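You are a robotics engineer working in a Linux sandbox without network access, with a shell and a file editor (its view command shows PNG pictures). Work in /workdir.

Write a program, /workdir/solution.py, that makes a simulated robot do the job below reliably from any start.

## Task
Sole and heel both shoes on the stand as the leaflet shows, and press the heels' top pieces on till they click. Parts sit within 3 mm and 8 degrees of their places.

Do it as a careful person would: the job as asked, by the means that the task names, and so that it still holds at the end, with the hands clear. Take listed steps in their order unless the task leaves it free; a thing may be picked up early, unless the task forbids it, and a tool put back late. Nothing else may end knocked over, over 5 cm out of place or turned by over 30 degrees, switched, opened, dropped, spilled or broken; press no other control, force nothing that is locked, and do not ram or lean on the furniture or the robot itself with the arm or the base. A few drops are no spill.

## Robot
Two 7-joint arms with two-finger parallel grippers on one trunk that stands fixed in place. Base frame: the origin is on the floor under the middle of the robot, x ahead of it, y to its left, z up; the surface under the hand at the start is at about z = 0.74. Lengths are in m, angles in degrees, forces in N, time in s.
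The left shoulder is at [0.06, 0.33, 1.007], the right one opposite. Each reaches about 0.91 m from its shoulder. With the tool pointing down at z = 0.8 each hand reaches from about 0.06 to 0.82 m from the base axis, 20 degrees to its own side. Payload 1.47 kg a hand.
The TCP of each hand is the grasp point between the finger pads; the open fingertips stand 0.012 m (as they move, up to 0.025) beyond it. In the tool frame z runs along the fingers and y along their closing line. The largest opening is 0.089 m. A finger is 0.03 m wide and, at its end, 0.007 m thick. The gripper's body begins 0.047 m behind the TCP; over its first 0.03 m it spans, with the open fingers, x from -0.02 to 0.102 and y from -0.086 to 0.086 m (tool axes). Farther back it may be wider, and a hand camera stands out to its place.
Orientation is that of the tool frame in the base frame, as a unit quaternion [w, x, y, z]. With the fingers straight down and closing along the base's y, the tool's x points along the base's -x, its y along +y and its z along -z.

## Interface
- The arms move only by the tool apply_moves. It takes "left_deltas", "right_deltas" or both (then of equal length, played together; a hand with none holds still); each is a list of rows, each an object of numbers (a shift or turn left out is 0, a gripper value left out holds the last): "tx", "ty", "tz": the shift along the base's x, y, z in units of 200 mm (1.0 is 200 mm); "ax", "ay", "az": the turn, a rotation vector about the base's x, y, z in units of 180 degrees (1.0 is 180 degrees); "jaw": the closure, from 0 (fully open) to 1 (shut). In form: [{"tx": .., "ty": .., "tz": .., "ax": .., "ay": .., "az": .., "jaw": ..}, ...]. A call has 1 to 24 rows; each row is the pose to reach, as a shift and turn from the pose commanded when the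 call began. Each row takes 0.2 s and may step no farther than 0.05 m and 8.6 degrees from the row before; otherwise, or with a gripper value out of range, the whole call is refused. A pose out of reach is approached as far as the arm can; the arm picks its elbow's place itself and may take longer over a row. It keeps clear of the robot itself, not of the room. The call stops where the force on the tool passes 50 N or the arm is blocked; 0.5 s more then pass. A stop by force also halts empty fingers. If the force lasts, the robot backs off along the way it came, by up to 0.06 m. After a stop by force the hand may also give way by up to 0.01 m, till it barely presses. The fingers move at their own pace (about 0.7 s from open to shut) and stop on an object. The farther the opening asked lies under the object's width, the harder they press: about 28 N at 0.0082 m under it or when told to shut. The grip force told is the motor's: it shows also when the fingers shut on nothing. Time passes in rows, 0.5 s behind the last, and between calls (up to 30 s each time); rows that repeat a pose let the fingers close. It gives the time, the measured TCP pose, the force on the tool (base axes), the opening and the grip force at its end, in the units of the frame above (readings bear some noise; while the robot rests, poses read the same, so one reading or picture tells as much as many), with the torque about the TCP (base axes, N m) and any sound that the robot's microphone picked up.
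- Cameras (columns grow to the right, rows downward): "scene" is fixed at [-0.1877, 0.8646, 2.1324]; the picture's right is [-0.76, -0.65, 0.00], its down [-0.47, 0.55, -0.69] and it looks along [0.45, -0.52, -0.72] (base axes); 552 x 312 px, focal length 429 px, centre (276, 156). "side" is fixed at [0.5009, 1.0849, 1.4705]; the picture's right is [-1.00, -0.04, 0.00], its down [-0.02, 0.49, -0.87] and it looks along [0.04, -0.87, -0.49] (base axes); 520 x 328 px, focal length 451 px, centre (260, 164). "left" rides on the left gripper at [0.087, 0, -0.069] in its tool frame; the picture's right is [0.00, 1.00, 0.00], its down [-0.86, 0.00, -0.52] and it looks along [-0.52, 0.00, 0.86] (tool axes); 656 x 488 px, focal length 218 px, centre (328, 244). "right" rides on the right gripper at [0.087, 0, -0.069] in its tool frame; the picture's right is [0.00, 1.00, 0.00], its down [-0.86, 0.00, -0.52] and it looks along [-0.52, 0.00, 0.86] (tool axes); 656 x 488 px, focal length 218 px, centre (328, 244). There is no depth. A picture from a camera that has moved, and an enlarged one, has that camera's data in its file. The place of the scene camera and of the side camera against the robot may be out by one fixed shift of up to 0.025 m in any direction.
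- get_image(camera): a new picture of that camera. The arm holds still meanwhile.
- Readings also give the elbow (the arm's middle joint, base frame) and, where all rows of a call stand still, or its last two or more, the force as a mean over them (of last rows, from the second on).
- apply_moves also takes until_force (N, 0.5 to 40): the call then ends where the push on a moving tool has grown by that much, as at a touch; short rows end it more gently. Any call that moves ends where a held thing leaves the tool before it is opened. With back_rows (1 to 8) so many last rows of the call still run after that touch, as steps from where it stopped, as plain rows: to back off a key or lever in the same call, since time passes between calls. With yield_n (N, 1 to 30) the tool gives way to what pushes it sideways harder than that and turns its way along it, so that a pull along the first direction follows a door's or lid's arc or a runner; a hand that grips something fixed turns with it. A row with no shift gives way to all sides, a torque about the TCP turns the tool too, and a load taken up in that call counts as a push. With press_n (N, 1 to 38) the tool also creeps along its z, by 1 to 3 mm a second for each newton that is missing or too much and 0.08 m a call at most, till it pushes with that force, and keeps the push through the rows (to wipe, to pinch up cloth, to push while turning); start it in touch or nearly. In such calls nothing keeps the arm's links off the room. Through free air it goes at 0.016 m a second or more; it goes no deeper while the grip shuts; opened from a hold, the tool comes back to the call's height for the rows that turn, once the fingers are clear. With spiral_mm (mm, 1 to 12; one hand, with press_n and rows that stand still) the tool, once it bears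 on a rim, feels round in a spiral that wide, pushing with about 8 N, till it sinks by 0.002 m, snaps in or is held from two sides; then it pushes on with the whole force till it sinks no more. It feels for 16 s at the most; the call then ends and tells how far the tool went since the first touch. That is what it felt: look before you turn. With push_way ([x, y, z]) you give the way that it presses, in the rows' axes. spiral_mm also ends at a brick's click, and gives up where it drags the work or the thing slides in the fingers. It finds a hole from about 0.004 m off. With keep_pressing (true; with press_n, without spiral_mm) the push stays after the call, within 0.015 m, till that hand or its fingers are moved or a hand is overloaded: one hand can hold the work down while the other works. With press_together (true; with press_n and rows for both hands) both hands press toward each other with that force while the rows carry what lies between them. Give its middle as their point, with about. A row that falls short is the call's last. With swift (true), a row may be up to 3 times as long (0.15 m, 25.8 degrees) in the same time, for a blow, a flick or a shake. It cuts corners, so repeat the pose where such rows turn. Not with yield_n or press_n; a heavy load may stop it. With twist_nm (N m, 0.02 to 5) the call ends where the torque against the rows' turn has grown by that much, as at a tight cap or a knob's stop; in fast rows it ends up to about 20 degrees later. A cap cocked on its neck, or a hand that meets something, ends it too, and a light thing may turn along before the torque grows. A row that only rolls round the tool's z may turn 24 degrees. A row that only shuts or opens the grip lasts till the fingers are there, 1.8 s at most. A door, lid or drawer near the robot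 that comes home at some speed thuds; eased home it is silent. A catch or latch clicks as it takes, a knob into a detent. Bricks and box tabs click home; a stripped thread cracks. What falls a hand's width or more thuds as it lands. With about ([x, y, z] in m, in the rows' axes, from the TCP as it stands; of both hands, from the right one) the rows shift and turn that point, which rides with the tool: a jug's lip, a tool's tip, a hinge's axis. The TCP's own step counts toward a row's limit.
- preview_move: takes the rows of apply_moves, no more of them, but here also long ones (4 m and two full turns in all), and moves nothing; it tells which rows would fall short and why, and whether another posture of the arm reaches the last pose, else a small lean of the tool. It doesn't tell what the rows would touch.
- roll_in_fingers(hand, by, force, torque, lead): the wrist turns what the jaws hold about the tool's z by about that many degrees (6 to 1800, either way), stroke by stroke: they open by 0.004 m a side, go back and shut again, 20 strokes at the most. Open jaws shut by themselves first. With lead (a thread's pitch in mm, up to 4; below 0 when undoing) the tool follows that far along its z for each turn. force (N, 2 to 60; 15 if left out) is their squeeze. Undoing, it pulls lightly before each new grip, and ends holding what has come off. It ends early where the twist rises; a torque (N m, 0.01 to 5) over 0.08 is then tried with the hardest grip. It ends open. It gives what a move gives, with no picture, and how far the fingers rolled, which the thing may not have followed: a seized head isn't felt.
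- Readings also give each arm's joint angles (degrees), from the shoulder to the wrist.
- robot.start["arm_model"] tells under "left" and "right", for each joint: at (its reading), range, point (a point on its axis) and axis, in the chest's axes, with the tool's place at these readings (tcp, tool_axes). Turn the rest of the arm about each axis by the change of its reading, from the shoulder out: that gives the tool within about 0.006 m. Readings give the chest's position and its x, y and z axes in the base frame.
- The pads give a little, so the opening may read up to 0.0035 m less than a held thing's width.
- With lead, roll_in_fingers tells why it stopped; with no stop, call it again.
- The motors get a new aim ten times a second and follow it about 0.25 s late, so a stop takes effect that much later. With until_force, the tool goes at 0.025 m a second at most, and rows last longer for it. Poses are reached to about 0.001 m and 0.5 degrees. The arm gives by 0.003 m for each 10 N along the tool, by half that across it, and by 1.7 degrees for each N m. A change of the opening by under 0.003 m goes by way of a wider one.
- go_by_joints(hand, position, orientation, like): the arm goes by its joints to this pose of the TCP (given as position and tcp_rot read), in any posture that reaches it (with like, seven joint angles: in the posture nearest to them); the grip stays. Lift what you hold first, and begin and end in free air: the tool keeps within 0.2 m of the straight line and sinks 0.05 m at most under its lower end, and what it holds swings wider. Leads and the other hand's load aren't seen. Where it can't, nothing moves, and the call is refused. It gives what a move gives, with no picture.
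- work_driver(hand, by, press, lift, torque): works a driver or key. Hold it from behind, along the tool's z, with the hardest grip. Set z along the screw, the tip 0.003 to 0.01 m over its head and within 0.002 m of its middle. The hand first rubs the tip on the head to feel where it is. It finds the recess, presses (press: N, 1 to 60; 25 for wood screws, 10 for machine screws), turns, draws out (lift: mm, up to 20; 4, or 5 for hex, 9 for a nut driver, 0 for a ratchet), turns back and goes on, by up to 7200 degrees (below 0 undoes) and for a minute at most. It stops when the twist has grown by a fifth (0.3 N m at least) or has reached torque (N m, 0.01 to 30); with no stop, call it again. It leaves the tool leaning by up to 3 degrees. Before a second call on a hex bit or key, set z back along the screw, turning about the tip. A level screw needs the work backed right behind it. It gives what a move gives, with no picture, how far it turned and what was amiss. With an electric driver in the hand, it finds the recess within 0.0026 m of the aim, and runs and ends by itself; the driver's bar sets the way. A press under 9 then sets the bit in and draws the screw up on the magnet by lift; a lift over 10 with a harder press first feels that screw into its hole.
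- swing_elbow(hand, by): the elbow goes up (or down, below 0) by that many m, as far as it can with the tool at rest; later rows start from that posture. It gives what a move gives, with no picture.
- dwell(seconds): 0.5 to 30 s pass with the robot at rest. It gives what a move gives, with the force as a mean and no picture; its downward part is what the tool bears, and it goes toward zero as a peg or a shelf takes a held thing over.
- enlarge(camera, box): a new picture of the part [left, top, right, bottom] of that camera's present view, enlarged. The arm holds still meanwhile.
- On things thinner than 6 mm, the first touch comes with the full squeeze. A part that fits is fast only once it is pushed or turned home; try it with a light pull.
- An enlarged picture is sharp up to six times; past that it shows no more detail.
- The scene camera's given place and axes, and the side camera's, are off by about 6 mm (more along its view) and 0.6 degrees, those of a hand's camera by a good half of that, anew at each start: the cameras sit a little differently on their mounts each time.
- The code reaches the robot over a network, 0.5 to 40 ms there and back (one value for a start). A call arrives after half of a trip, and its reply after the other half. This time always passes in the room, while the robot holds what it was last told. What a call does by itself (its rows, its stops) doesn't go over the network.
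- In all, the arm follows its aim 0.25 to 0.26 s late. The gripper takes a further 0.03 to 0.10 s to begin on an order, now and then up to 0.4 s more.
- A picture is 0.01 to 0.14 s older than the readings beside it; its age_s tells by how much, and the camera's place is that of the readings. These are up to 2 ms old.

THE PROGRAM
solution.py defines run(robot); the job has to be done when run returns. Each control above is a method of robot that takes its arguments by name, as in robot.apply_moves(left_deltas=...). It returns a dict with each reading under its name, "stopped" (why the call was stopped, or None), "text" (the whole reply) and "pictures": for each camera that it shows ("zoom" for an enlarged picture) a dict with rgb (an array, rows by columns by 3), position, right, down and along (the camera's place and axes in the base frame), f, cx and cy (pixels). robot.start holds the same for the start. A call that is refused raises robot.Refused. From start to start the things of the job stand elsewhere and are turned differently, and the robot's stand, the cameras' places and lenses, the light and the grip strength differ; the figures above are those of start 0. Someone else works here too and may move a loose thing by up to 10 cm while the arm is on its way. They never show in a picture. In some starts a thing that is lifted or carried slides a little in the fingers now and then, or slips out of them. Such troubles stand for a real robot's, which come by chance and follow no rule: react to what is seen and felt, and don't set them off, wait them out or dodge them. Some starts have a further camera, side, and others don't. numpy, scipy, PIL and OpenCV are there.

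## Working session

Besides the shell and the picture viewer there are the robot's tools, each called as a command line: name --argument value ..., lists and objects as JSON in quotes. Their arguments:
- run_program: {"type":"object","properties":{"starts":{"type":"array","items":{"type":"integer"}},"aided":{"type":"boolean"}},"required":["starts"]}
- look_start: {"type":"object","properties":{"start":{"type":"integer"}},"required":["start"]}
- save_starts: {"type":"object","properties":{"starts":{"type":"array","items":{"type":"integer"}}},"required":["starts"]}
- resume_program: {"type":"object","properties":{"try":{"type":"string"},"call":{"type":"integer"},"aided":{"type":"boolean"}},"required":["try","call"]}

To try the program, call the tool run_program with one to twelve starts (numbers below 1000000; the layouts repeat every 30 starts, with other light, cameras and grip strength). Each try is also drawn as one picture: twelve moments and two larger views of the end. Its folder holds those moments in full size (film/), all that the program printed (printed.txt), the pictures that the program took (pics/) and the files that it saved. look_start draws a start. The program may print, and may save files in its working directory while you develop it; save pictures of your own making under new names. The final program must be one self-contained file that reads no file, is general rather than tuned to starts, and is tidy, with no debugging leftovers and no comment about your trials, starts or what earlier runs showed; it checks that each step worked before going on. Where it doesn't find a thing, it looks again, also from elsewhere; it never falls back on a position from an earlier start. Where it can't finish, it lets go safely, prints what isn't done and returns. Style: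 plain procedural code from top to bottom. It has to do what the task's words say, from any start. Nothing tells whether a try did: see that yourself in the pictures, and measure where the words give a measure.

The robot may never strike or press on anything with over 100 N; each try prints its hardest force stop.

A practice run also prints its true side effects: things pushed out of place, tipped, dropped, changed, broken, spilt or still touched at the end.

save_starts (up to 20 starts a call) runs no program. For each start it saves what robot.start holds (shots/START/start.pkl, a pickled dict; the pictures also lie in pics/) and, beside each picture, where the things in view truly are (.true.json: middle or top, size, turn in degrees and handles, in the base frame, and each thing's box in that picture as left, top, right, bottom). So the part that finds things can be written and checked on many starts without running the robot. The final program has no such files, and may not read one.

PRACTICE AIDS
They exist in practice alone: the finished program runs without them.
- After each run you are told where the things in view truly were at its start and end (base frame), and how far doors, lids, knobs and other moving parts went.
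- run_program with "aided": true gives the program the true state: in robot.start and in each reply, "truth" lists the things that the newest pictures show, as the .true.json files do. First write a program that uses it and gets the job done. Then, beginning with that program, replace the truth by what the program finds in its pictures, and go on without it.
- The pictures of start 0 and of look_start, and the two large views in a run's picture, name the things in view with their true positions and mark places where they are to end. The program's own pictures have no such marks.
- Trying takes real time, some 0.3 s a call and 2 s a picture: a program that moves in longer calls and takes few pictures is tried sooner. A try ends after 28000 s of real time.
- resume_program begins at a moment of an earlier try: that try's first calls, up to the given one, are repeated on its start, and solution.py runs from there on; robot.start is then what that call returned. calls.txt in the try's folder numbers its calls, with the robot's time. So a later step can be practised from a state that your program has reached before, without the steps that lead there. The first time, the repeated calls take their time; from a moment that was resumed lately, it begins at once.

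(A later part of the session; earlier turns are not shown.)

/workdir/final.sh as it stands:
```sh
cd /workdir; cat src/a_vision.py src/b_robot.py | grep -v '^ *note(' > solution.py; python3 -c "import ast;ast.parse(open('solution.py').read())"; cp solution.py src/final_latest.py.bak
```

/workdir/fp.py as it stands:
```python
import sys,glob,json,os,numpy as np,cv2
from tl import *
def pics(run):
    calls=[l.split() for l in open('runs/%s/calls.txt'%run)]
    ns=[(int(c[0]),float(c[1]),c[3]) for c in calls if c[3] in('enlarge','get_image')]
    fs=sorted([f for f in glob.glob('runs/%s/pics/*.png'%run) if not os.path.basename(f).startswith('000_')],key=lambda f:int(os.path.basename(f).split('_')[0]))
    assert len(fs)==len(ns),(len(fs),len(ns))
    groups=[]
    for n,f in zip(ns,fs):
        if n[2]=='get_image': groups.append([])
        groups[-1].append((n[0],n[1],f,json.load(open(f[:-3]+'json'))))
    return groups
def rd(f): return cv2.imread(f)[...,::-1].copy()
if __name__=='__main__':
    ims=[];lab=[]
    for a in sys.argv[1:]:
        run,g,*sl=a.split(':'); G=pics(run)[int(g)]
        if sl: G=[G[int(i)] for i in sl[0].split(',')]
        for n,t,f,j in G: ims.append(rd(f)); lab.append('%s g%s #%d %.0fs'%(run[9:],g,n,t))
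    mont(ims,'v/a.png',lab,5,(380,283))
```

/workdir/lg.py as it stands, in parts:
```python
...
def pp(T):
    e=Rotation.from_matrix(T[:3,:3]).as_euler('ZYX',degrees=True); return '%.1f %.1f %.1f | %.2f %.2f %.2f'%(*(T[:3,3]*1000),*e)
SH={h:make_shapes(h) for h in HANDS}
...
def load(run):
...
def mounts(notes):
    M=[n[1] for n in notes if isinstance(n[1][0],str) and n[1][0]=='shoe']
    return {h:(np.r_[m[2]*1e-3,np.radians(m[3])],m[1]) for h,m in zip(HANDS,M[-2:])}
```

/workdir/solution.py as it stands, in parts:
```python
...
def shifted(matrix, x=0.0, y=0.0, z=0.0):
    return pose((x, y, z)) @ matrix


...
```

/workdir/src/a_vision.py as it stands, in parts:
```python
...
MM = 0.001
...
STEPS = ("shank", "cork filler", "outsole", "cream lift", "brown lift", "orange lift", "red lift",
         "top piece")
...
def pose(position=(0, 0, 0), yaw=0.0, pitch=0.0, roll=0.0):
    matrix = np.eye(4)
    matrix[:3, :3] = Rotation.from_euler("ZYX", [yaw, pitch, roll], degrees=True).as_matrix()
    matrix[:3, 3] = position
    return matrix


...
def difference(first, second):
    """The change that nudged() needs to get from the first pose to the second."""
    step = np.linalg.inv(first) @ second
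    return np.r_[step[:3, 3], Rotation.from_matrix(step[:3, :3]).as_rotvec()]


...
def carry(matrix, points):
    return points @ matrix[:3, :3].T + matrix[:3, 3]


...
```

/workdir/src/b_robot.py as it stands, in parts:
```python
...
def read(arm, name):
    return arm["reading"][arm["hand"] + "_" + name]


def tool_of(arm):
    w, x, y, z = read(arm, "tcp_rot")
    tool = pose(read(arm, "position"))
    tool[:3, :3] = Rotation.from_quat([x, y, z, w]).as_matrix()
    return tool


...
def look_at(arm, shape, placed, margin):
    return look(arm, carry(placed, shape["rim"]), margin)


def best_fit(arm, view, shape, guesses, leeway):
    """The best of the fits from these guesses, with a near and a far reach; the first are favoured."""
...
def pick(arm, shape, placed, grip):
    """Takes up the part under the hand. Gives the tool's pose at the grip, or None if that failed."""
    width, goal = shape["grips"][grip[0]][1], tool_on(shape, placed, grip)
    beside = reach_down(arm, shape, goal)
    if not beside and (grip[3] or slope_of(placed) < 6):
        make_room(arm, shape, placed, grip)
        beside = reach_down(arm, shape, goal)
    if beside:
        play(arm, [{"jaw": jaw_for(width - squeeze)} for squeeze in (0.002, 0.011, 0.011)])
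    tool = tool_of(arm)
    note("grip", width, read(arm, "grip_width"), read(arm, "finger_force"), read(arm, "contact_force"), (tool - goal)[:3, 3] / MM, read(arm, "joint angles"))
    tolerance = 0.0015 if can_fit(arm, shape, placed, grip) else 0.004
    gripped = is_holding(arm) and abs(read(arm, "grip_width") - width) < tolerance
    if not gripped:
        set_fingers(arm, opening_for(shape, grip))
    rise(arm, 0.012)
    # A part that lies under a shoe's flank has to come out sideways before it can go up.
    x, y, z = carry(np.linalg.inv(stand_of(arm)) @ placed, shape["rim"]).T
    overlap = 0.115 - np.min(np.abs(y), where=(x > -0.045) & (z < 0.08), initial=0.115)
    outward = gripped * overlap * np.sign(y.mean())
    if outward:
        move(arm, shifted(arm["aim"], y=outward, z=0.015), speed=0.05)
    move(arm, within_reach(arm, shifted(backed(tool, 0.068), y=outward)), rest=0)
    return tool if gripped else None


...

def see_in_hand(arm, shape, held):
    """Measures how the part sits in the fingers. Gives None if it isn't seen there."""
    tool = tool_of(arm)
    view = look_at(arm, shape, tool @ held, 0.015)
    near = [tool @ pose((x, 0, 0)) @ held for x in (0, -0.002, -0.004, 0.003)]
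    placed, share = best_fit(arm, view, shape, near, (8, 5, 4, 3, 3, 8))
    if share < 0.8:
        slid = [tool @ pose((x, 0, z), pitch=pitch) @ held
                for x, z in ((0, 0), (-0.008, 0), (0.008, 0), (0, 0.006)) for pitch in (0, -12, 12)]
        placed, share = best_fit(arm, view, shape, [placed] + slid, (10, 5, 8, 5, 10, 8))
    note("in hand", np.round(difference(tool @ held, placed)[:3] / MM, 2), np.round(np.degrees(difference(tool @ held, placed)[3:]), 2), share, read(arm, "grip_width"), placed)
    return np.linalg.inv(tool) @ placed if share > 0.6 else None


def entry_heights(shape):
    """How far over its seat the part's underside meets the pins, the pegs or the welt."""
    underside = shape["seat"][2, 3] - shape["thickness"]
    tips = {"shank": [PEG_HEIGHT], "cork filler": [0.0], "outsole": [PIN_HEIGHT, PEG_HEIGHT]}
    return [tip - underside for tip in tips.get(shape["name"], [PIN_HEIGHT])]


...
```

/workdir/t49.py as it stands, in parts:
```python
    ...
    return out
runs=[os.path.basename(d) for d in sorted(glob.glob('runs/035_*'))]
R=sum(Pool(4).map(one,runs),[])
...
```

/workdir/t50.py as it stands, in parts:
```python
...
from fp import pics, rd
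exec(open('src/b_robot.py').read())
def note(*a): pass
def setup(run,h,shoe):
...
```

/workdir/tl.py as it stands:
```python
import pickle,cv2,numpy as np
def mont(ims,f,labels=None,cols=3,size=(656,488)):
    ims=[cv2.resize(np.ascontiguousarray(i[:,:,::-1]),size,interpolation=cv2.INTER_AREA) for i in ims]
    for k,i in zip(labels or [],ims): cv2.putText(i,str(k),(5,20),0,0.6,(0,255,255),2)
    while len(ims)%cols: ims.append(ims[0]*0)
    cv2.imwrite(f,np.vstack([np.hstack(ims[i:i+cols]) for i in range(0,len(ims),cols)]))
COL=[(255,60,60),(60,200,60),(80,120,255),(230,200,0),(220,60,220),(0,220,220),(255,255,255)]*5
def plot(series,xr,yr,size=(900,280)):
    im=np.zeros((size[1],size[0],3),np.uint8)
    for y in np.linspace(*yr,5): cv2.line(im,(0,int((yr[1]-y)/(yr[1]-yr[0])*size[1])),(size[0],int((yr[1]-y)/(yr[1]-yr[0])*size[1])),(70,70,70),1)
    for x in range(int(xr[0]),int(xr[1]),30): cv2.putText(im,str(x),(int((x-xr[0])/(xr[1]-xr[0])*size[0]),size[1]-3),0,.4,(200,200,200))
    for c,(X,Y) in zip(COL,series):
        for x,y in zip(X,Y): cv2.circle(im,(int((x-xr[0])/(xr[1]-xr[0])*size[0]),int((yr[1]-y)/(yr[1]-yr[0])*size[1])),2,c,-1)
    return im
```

View /workdir/v/a.png

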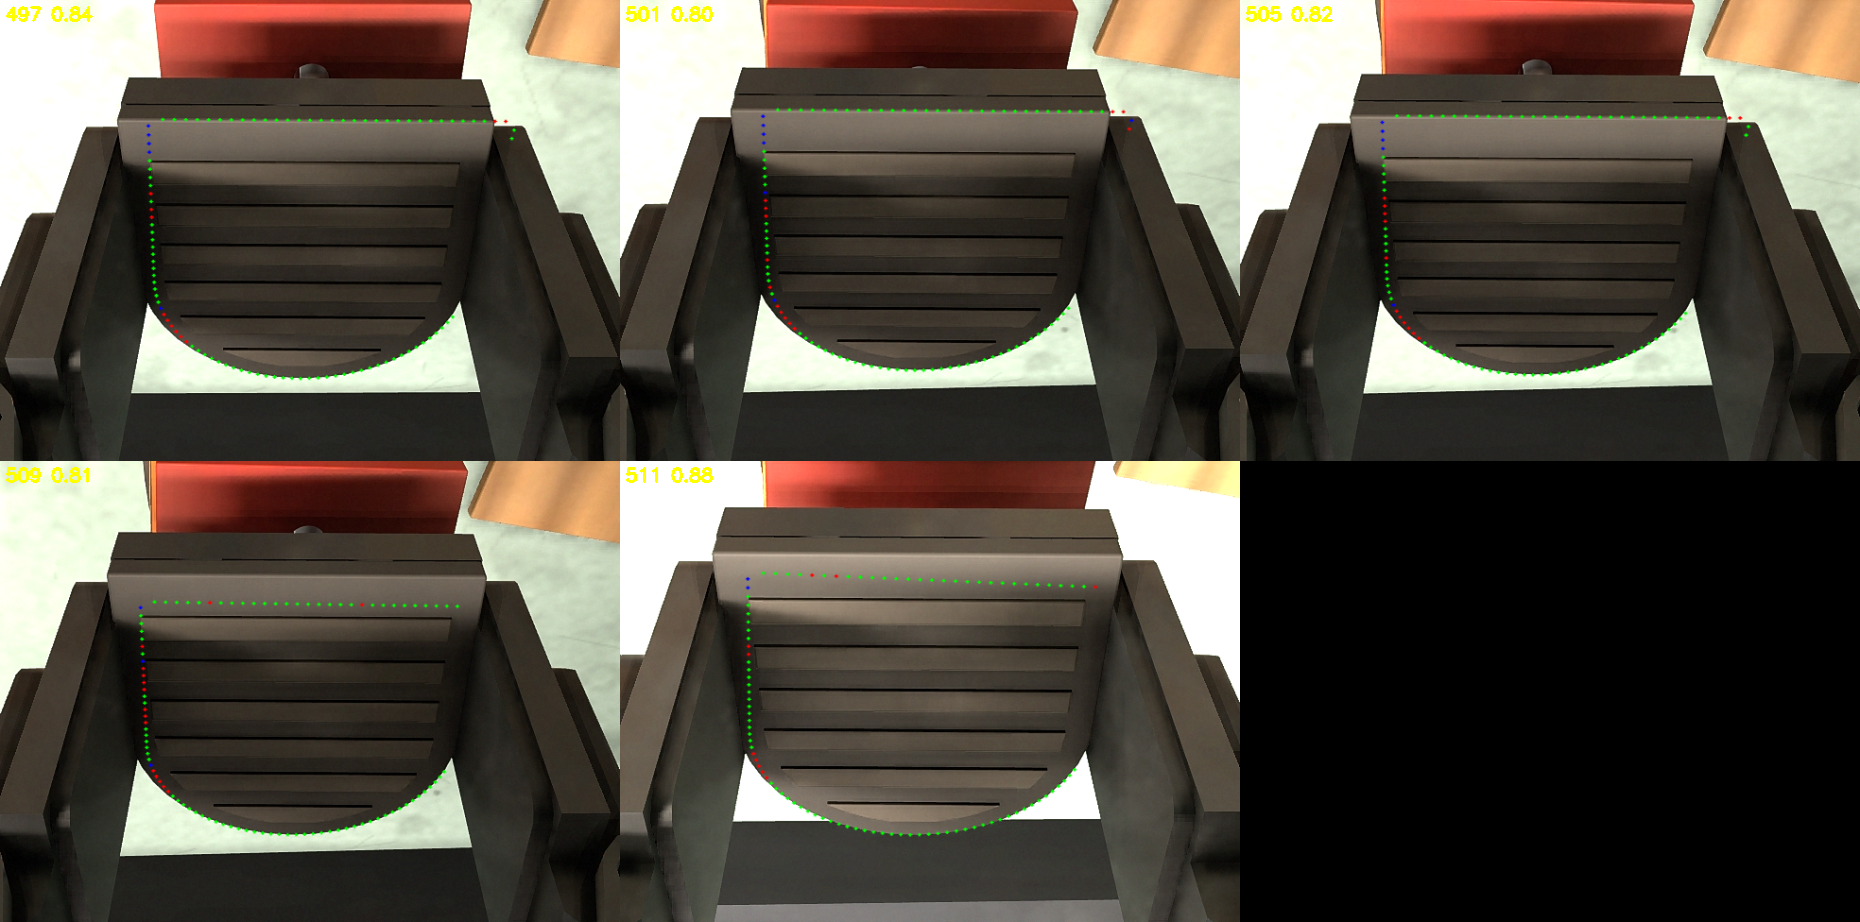

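```bash
cd /workdir; cat > t54.py <<'E'
import sys,glob,os,time
from lg import *
exec(open('src/b_robot.py').read())
from multiprocessing import Pool
def centred(shape, held):
    frame = shape["grips"][0][0]
    x, _, z = (held @ frame)[:3, 3]
    return pose((x, 0, z), 0, np.degrees(np.arctan2(-held[2, 0], held[0, 0])), 180) @ np.linalg.inv(frame)
def variant(k,arm,view,shape,tool,held):
    square=held if k==0 else centred(shape,held)
    near=[tool @ pose((x,0,0)) @ square for x in (0,-0.002,-0.004,0.003)]+[tool@held]*(k>0)
    placed, share = best_fit(arm, view, shape, near, (8, 5, 4, 3, 3, 8))
    if share < 0.8:
        slid = [tool @ pose((x, 0, z), pitch=pitch) @ square
              for x, z in ((0, 0), (-0.008, 0), (0.008, 0), (0, 0.006)) for pitch in (0, -12, 12)]
        placed, share = best_fit(arm, view, shape, [placed] + slid, (10, 5, 8, 5, 10, 8))
    return placed,share
def one(run):
    cv2.setNumThreads(1); rng=np.random.default_rng(1)
    views,notes,calls=load(run); M=mounts(notes); out=[]
    for m,it in notes:
        if isinstance(it[0],str) and it[0]=='=====': h,part=it[1:]
        if isinstance(it[0],str) and it[0]=='in hand':
            v=views[m]; tool=v['read']; shape=SH[h][part]; arm={'mount':M[h][0]}
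            true,_=variant(0,arm,v,shape,tool,np.linalg.inv(tool)@it[5]); held=np.linalg.inv(tool)@true
            dev=difference(centred(shape,held),held)*np.repeat([1e3,57.3],3); res=[]
            for j in range(4):
                g=held@pose(rng.uniform(-1,1,3)*(3,3,1.5)*MM,*rng.uniform(-1,1,3)*(3,2,1))
                r=[]
                for k in (0,1):
                    p,s=variant(k,arm,v,shape,tool,g)
                    r.append(np.abs(carry(p,shape['rim'])-carry(true,shape['rim']))[:,:2].max()*1e3 if part!='outsole' else np.abs(p-true)[:2,3].max()*1e3)
                res.append(r)
            out.append((run,m,part,dev,np.array(res),np.r_[it[1],it[2]]))
    return out
runs=[os.path.basename(d) for d in sorted(glob.glob('runs/035_*'))]
R=sum(Pool(2).map(one,runs),[])
for part in STEPS:
    dev=np.array([r[3] for r in R if r[2]==part]); e=np.vstack([r[4] for r in R if r[2]==part]); ch=np.array([r[5] for r in R if r[2]==part])
    print(part,len(e),'dev max',np.round(np.abs(dev).max(0),1),'wrong old/new',(e>1).sum(0),'nat change max',np.round(np.abs(ch).max(0),1))
for r in R:
    if (r[4][:,1]>1).any(): print(r[:3],np.round(r[4].T,1).tolist())
for r in R:
    if np.abs(r[5]).max()>2.5: print('slide',r[:3],r[5])
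E
time OMP_NUM_THREADS=1 python3 t54.py
```

```text
shank 120 dev max [0.  1.1 0.  1.2 0.  0.4] wrong old/new [6 0] nat change max [1.9 1.5 1.  1.3 2.8 0.5]
cork filler 108 dev max [0.  1.  0.  4.7 0.1 3.7] wrong old/new [0 0] nat change max [6.9 1.3 1.7 4.1 2.  3.7]
outsole 116 dev max [0.  0.8 0.  1.6 0.  0.4] wrong old/new [0 0] nat change max [1.2 0.9 0.9 1.4 3.9 0.5]
cream lift 108 dev max [0.  0.8 0.  1.2 0.  0.9] wrong old/new [0 0] nat change max [0.9 1.9 2.3 1.2 2.4 0.9]
brown lift 96 dev max [0.  0.9 0.  1.2 0.  0.5] wrong old/new [0 0] nat change max [0.7 0.9 0.6 1.  0.3 0.5]
orange lift 96 dev max [0.  0.8 0.  1.2 0.  0.6] wrong old/new [0 0] nat change max [1.1 1.1 1.6 1.1 2.9 0.8]
red lift 108 dev max [0.  0.7 0.  1.2 0.  0.4] wrong old/new [0 0] nat change max [0.9 1.5 2.1 1.1 4.5 0.4]
top piece 116 dev max [0.  0.8 0.  3.  0.  1. ] wrong old/new [2 0] nat change max [1.2 1.2 1.7 2.7 2.7 1.1]
slide ('035_start106', 129, 'cork filler') [ 0.16  0.79  1.3   2.55 -1.83 -0.49]
slide ('035_start106', 162, 'cork filler') [ 0.41 -1.28  0.73 -2.51 -0.8   2.1 ]
slide ('035_start133', 127, 'cork filler') [-3.44 -0.35  1.15 -0.03 -0.59  0.23]
slide ('035_start133', 407, 'orange lift') [ 0.98 -0.12 -1.56  0.1  -2.92 -0.13]
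slide ('035_start133', 464, 'red lift') [-0.46  0.04 -2.14 -0.23 -4.5  -0.15]
slide ('035_start145', 219, 'outsole') [ 0.99 -0.11 -0.93 -0.18  3.93  0.09]
slide ('035_start46', 169, 'cork filler') [ 1.65  0.2   0.42 -1.01  0.16 -3.71]
slide ('035_start46', 229, 'outsole') [ 1.2   0.1  -0.68 -0.58  3.08 -0.11]
slide ('035_start60', 125, 'cork filler') [-6.94 -0.21  0.63 -0.11  1.8   1.61]
slide ('035_start60', 157, 'cork filler') [ 0.52 -0.04  0.94 -2.56 -0.83  0.61]
slide ('035_start60', 521, 'top piece') [ 0.03 -0.65  0.84 -2.7   0.01 -0.87]
slide ('035_start79', 153, 'cork filler') [ 0.93 -0.37  0.93 -4.07 -0.96  1.8 ]
slide ('035_start84', 511, 'top piece') [ 1.21 -1.2  -1.48 -0.34 -2.54 -0.44]
slide ('035_start90', 66, 'shank') [-0.45 -0.03 -0.76 -0.15  2.79 -0.23]
slide ('035_start90', 122, 'cork filler') [ 0.3   0.42  1.2   2.61 -2.04 -0.43]
slide ('035_start90', 150, 'cork filler') [-6.71  1.3  -0.07  0.47  1.65  0.4 ]
slide ('035_start90', 484, 'top piece') [ 0.53  0.23 -1.66  0.67 -2.71 -0.23]
real	1m22.827s
user	2m15.826s
sys	0m0.639s
```

```bash
cd /workdir; cp solution.py src/final_run036.py.bak; python3 - <<'E'
def edit(path, pairs):
    s=open(path).read()
    for a,b in pairs:
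        assert s.count(a)==1,(a,s.count(a))
        s=s.replace(a,b)
    open(path,'w').write(s)
edit('src/b_robot.py',[
('''def see_in_hand(arm, shape, held):''','''def centred(shape, held):
    """The same hold, but square and midway between the pads, where the closing fingers push a part."""
    frame = shape["grips"][0][0]
    x, _, z = (held @ frame)[:3, 3]
    return pose((x, 0, z), 0, np.degrees(np.arctan2(-held[2, 0], held[0, 0])), 180) @ np.linalg.inv(frame)


def see_in_hand(arm, shape, held):'''),
('''    tool = tool_of(arm)
    view = look_at(arm, shape, tool @ held, 0.015)
    near = [tool @ pose((x, 0, 0)) @ held for x in (0, -0.002, -0.004, 0.003)]
''','''    tool, square = tool_of(arm), centred(shape, held)
    view = look_at(arm, shape, tool @ held, 0.015)
    near = [tool @ pose((x, 0, 0)) @ square for x in (0, -0.002, -0.004, 0.003)] + [tool @ held]
'''),
('''pose((x, 0, z), pitch=pitch) @ held
''','''pose((x, 0, z), pitch=pitch) @ square
''')])
E
cat > t55.py <<'E'
import t50
from t50 import *
h='right'
G,view,P,m=setup('036_start1026',h,(0.59,-0.145,0.871)); arm={'mount':m}; shape=SH[h]['top piece']
over=shifted(P@shape['seat'],z=entry_heights(shape)[0]+0.015)
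for e in G[18][4:]:
    v=view(e,0.05); tool=v['tool']; held=np.linalg.inv(tool)@over
    t50.tool_of=lambda a:tool; t50.look_at=lambda *a:v; t50.read=lambda *a:0
    print(e[0],pp(t50.see_in_hand(arm,shape,held)))
E
python3 t55.py
for d in runs/035_*; do grep -h "=====\|in hand\|enter\|early stop" $d/notes.txt | awk -v d=${d#runs/035_} '/=====/{p=$4" "$5; next} /in hand/{ih=$0; sub(/.*in hand /,"",ih); next} /enter True|early/{print d,p,$0,"||",substr(ih,1,60)}' ; done | cut -c1-200
```

```text
shoe 590.2 -143.7 871.0 | -0.00 -0.01 0.00 [-2.58 -2.14  0.5 ] [ 0.1  -0.    0.16] [0.76 0.7  0.98 0.73 0.67 0.61]
497 -2.1 0.2 13.2 | 0.08 0.14 179.52
501 -2.1 0.2 13.2 | 0.11 0.14 179.48
505 -2.1 0.2 13.2 | 0.13 0.12 179.50
509 -2.1 0.2 13.2 | 0.12 0.11 179.51
511 -15.9 1.3 18.7 | 2.03 7.07 -179.02
start104 left top #463 656s   enter True [-0.04, 0.22, 3.0] [-1.3, -0.4, -0.2] [-0.01, 0.0, 0.0] || [-0.15, -0.16, 0.53] [-0.61, -0.15, -0.18] 1 0.0498 [541.0 2
start106 left red #424 596s   enter True [1.3, -0.3, 13.45] [-1.2, 0.6, 1.2] [0.04, 0.05, -0.02] || [-0.15, -0.52, 0.06] [-0.8, -0.17, -0.08] 1 0.0522 [593.0 73
start106 right top #517 724s   enter True [-0.49, 0.05, 0.41] [0.2, -0.1, 1.7] [-0.01, -0.03, 0.01] || [0.28, -0.42, 0.4] [-1.08, -0.24, -0.45] 1 0.05 [590.5 -46.4
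start131 right outsole #222 316s   enter True [0.27, 0.11, 4.63] [-0.6, -1.2, -1.5] [0.02, 0.03, -0.01] || [-0.05, 0.07, 0.21] [-0.39, 0.25, -0.0] 0.9123 0.0594 [591.2
start131 left cream #254 363s   enter True [0.22, -0.13, 39.42] [-0.9, 0.0, -0.5] [0.0, 0.0, -0.03] || [0.38, 0.71, 0.36] [1.03, 0.1, -0.01] 1 0.0598 [541.3 75.4 9
start133 left top #496 684s   enter True [-0.02, -0.34, 0.43] [-1.6, -1.4, -1.4] [-0.15, -0.04, 0.03] || [0.35, 0.18, 0.4] [-0.63, -0.05, -0.12] 1 0.05 [542.0 76.3 9
start46 left shank #68 105s   enter True [0.1, 0.27, 16.01] [0.9, 0.5, -0.2] [-0.02, 0.03, -0.02] || [1.94, -0.07, 1.03] [0.02, 1.81, -0.39] 0.7692 0.0151 [664.8
start46 left shank #72 110s   enter True [-0.18, -0.28, 15.76] [-0.3, 0.0, 0.3] [0.01, 0.01, 0.01] || [0.36, 0.1, -0.15] [1.33, -0.1, 0.23] 0.7342 0.0151 [663.2 7
start46 left shank #76 116s   enter True [-0.07, -0.1, 15.22] [0.9, 0.0, 0.9] [0.01, 0.02, 0.0] || [-0.11, 0.09, -0.34] [-0.85, 0.06, -0.25] 0.7436 0.0151 [662
start46 left shank #80 122s   enter True [1.95, 0.15, 10.28] [4.3, -1.6, -2.8] [-0.06, -0.1, -0.02] || [0.09, -0.0, -0.23] [-0.19, 0.06, 0.17] 0.7436 0.0151 [662.3
start46 left shank #84 128s   enter True [-0.19, -0.13, 15.74] [-0.1, 0.2, -0.1] [0.01, 0.02, -0.04] || [-0.22, -0.01, 0.56] [-0.99, -0.06, -0.25] 0.7436 0.0151 [66
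start46 left outsole #227 323s   early stop [-0.7, -0.3, 37.17] [-2.9, 1.5, -2.8] || [0.05, 0.14, -0.13] [0.83, 0.32, -0.29] 0.9091 0.0597 [642.9
start60 left shank #69 107s   enter True [1.06, 0.02, 12.74] [-1.2, -0.9, 0.7] [-0.01, 0.06, 0.06] || [0.48, 0.26, 0.54] [-0.66, 0.07, -0.35] 0.961 0.0149 [611.4 
start60 right outsole #217 307s   enter True [-1.62, -1.77, 49.71] [0.2, 0.0, 0.2] [-0.01, 0.08, -0.01] || [0.12, -0.41, 0.07] [-1.03, 0.12, 0.24] 0.892 0.0597 [590.4 
start60 right outsole #221 313s   enter True [-0.73, -0.42, 48.37] [0.4, 0.2, -1.0] [0.0, 0.07, 0.0] || [0.3, 0.51, -0.24] [-0.46, 0.12, -0.02] 0.8864 0.0597 [590.6
start60 right cream #281 399s   enter True [0.31, 0.12, 39.5] [-1.1, 0.4, -1.2] [0.01, 0.01, -0.01] || [-0.35, -0.03, 0.42] [-0.92, 0.12, -0.47] 0.992 0.0599 [542.
start60 left top #483 681s   enter True [0.51, 0.22, 1.51] [-1.0, -0.4, 0.0] [0.01, -0.01, 0.0] || [0.17, 0.21, 0.83] [-1.26, -0.34, -0.33] 1 0.0502 [543.5 -26
start72 right outsole #226 326s   early stop [0.01, 0.11, 11.85] [0.3, 0.5, -0.5] || [0.59, 0.1, 0.76] [0.11, -0.04, 0.53] 0.8 0.0595 [591.7 -39.
start72 right red #459 649s   enter True [0.6, 0.29, 13.07] [-0.8, -1.0, 0.1] [-0.02, -0.01, -0.02] || [-0.14, 0.3, 0.16] [0.26, -0.11, -0.06] 1 0.0523 [540.9 -43.
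start79 right cream #273 386s   enter True [-0.35, 0.49, 39.77] [0.2, -0.4, 0.2] [0.0, -0.01, 0.0] || [-0.87, -0.56, 0.34] [-0.83, 0.06, -0.43] 0.9862 0.0602 [591
start79 right top #504 708s   enter True [-0.41, 0.05, 3.17] [-0.9, 0.4, 0.2] [0.01, 0.02, 0.03] || [-0.53, -0.78, 0.84] [-1.67, -0.14, -0.65] 0.9903 0.0501 [59
start79 right top #508 714s   enter True [-0.19, -0.24, 0.2] [0.2, 0.6, 0.1] [-0.06, -0.06, -0.05] || [0.52, 0.09, -0.07] [-0.1, -0.04, -0.05] 1 0.0501 [592.9 -95
start82 right top #500 704s   enter True [0.05, -0.03, 3.6] [-1.6, -0.1, -0.5] [0.01, -0.02, 0.04] || [0.06, 0.7, 1.08] [2.3, -0.06, 0.36] 1 0.05 [593.3 -44.2 945
start84 left top #475 664s   enter True [0.08, 0.43, 2.85] [-0.6, -0.3, -0.4] [0.0, 0.0, -0.01] || [0.02, 0.36, 0.34] [-0.54, -0.14, 0.0] 1 0.0502 [541.9 24.6 
```

```bash
cd /workdir; sh final.sh; awk 'length>120' solution.py | wc -l; grep -c "note" solution.py; md5sum solution.py
```

```text
0
0
36d17bfcc241711547a5937b8c7734cd  solution.py
```

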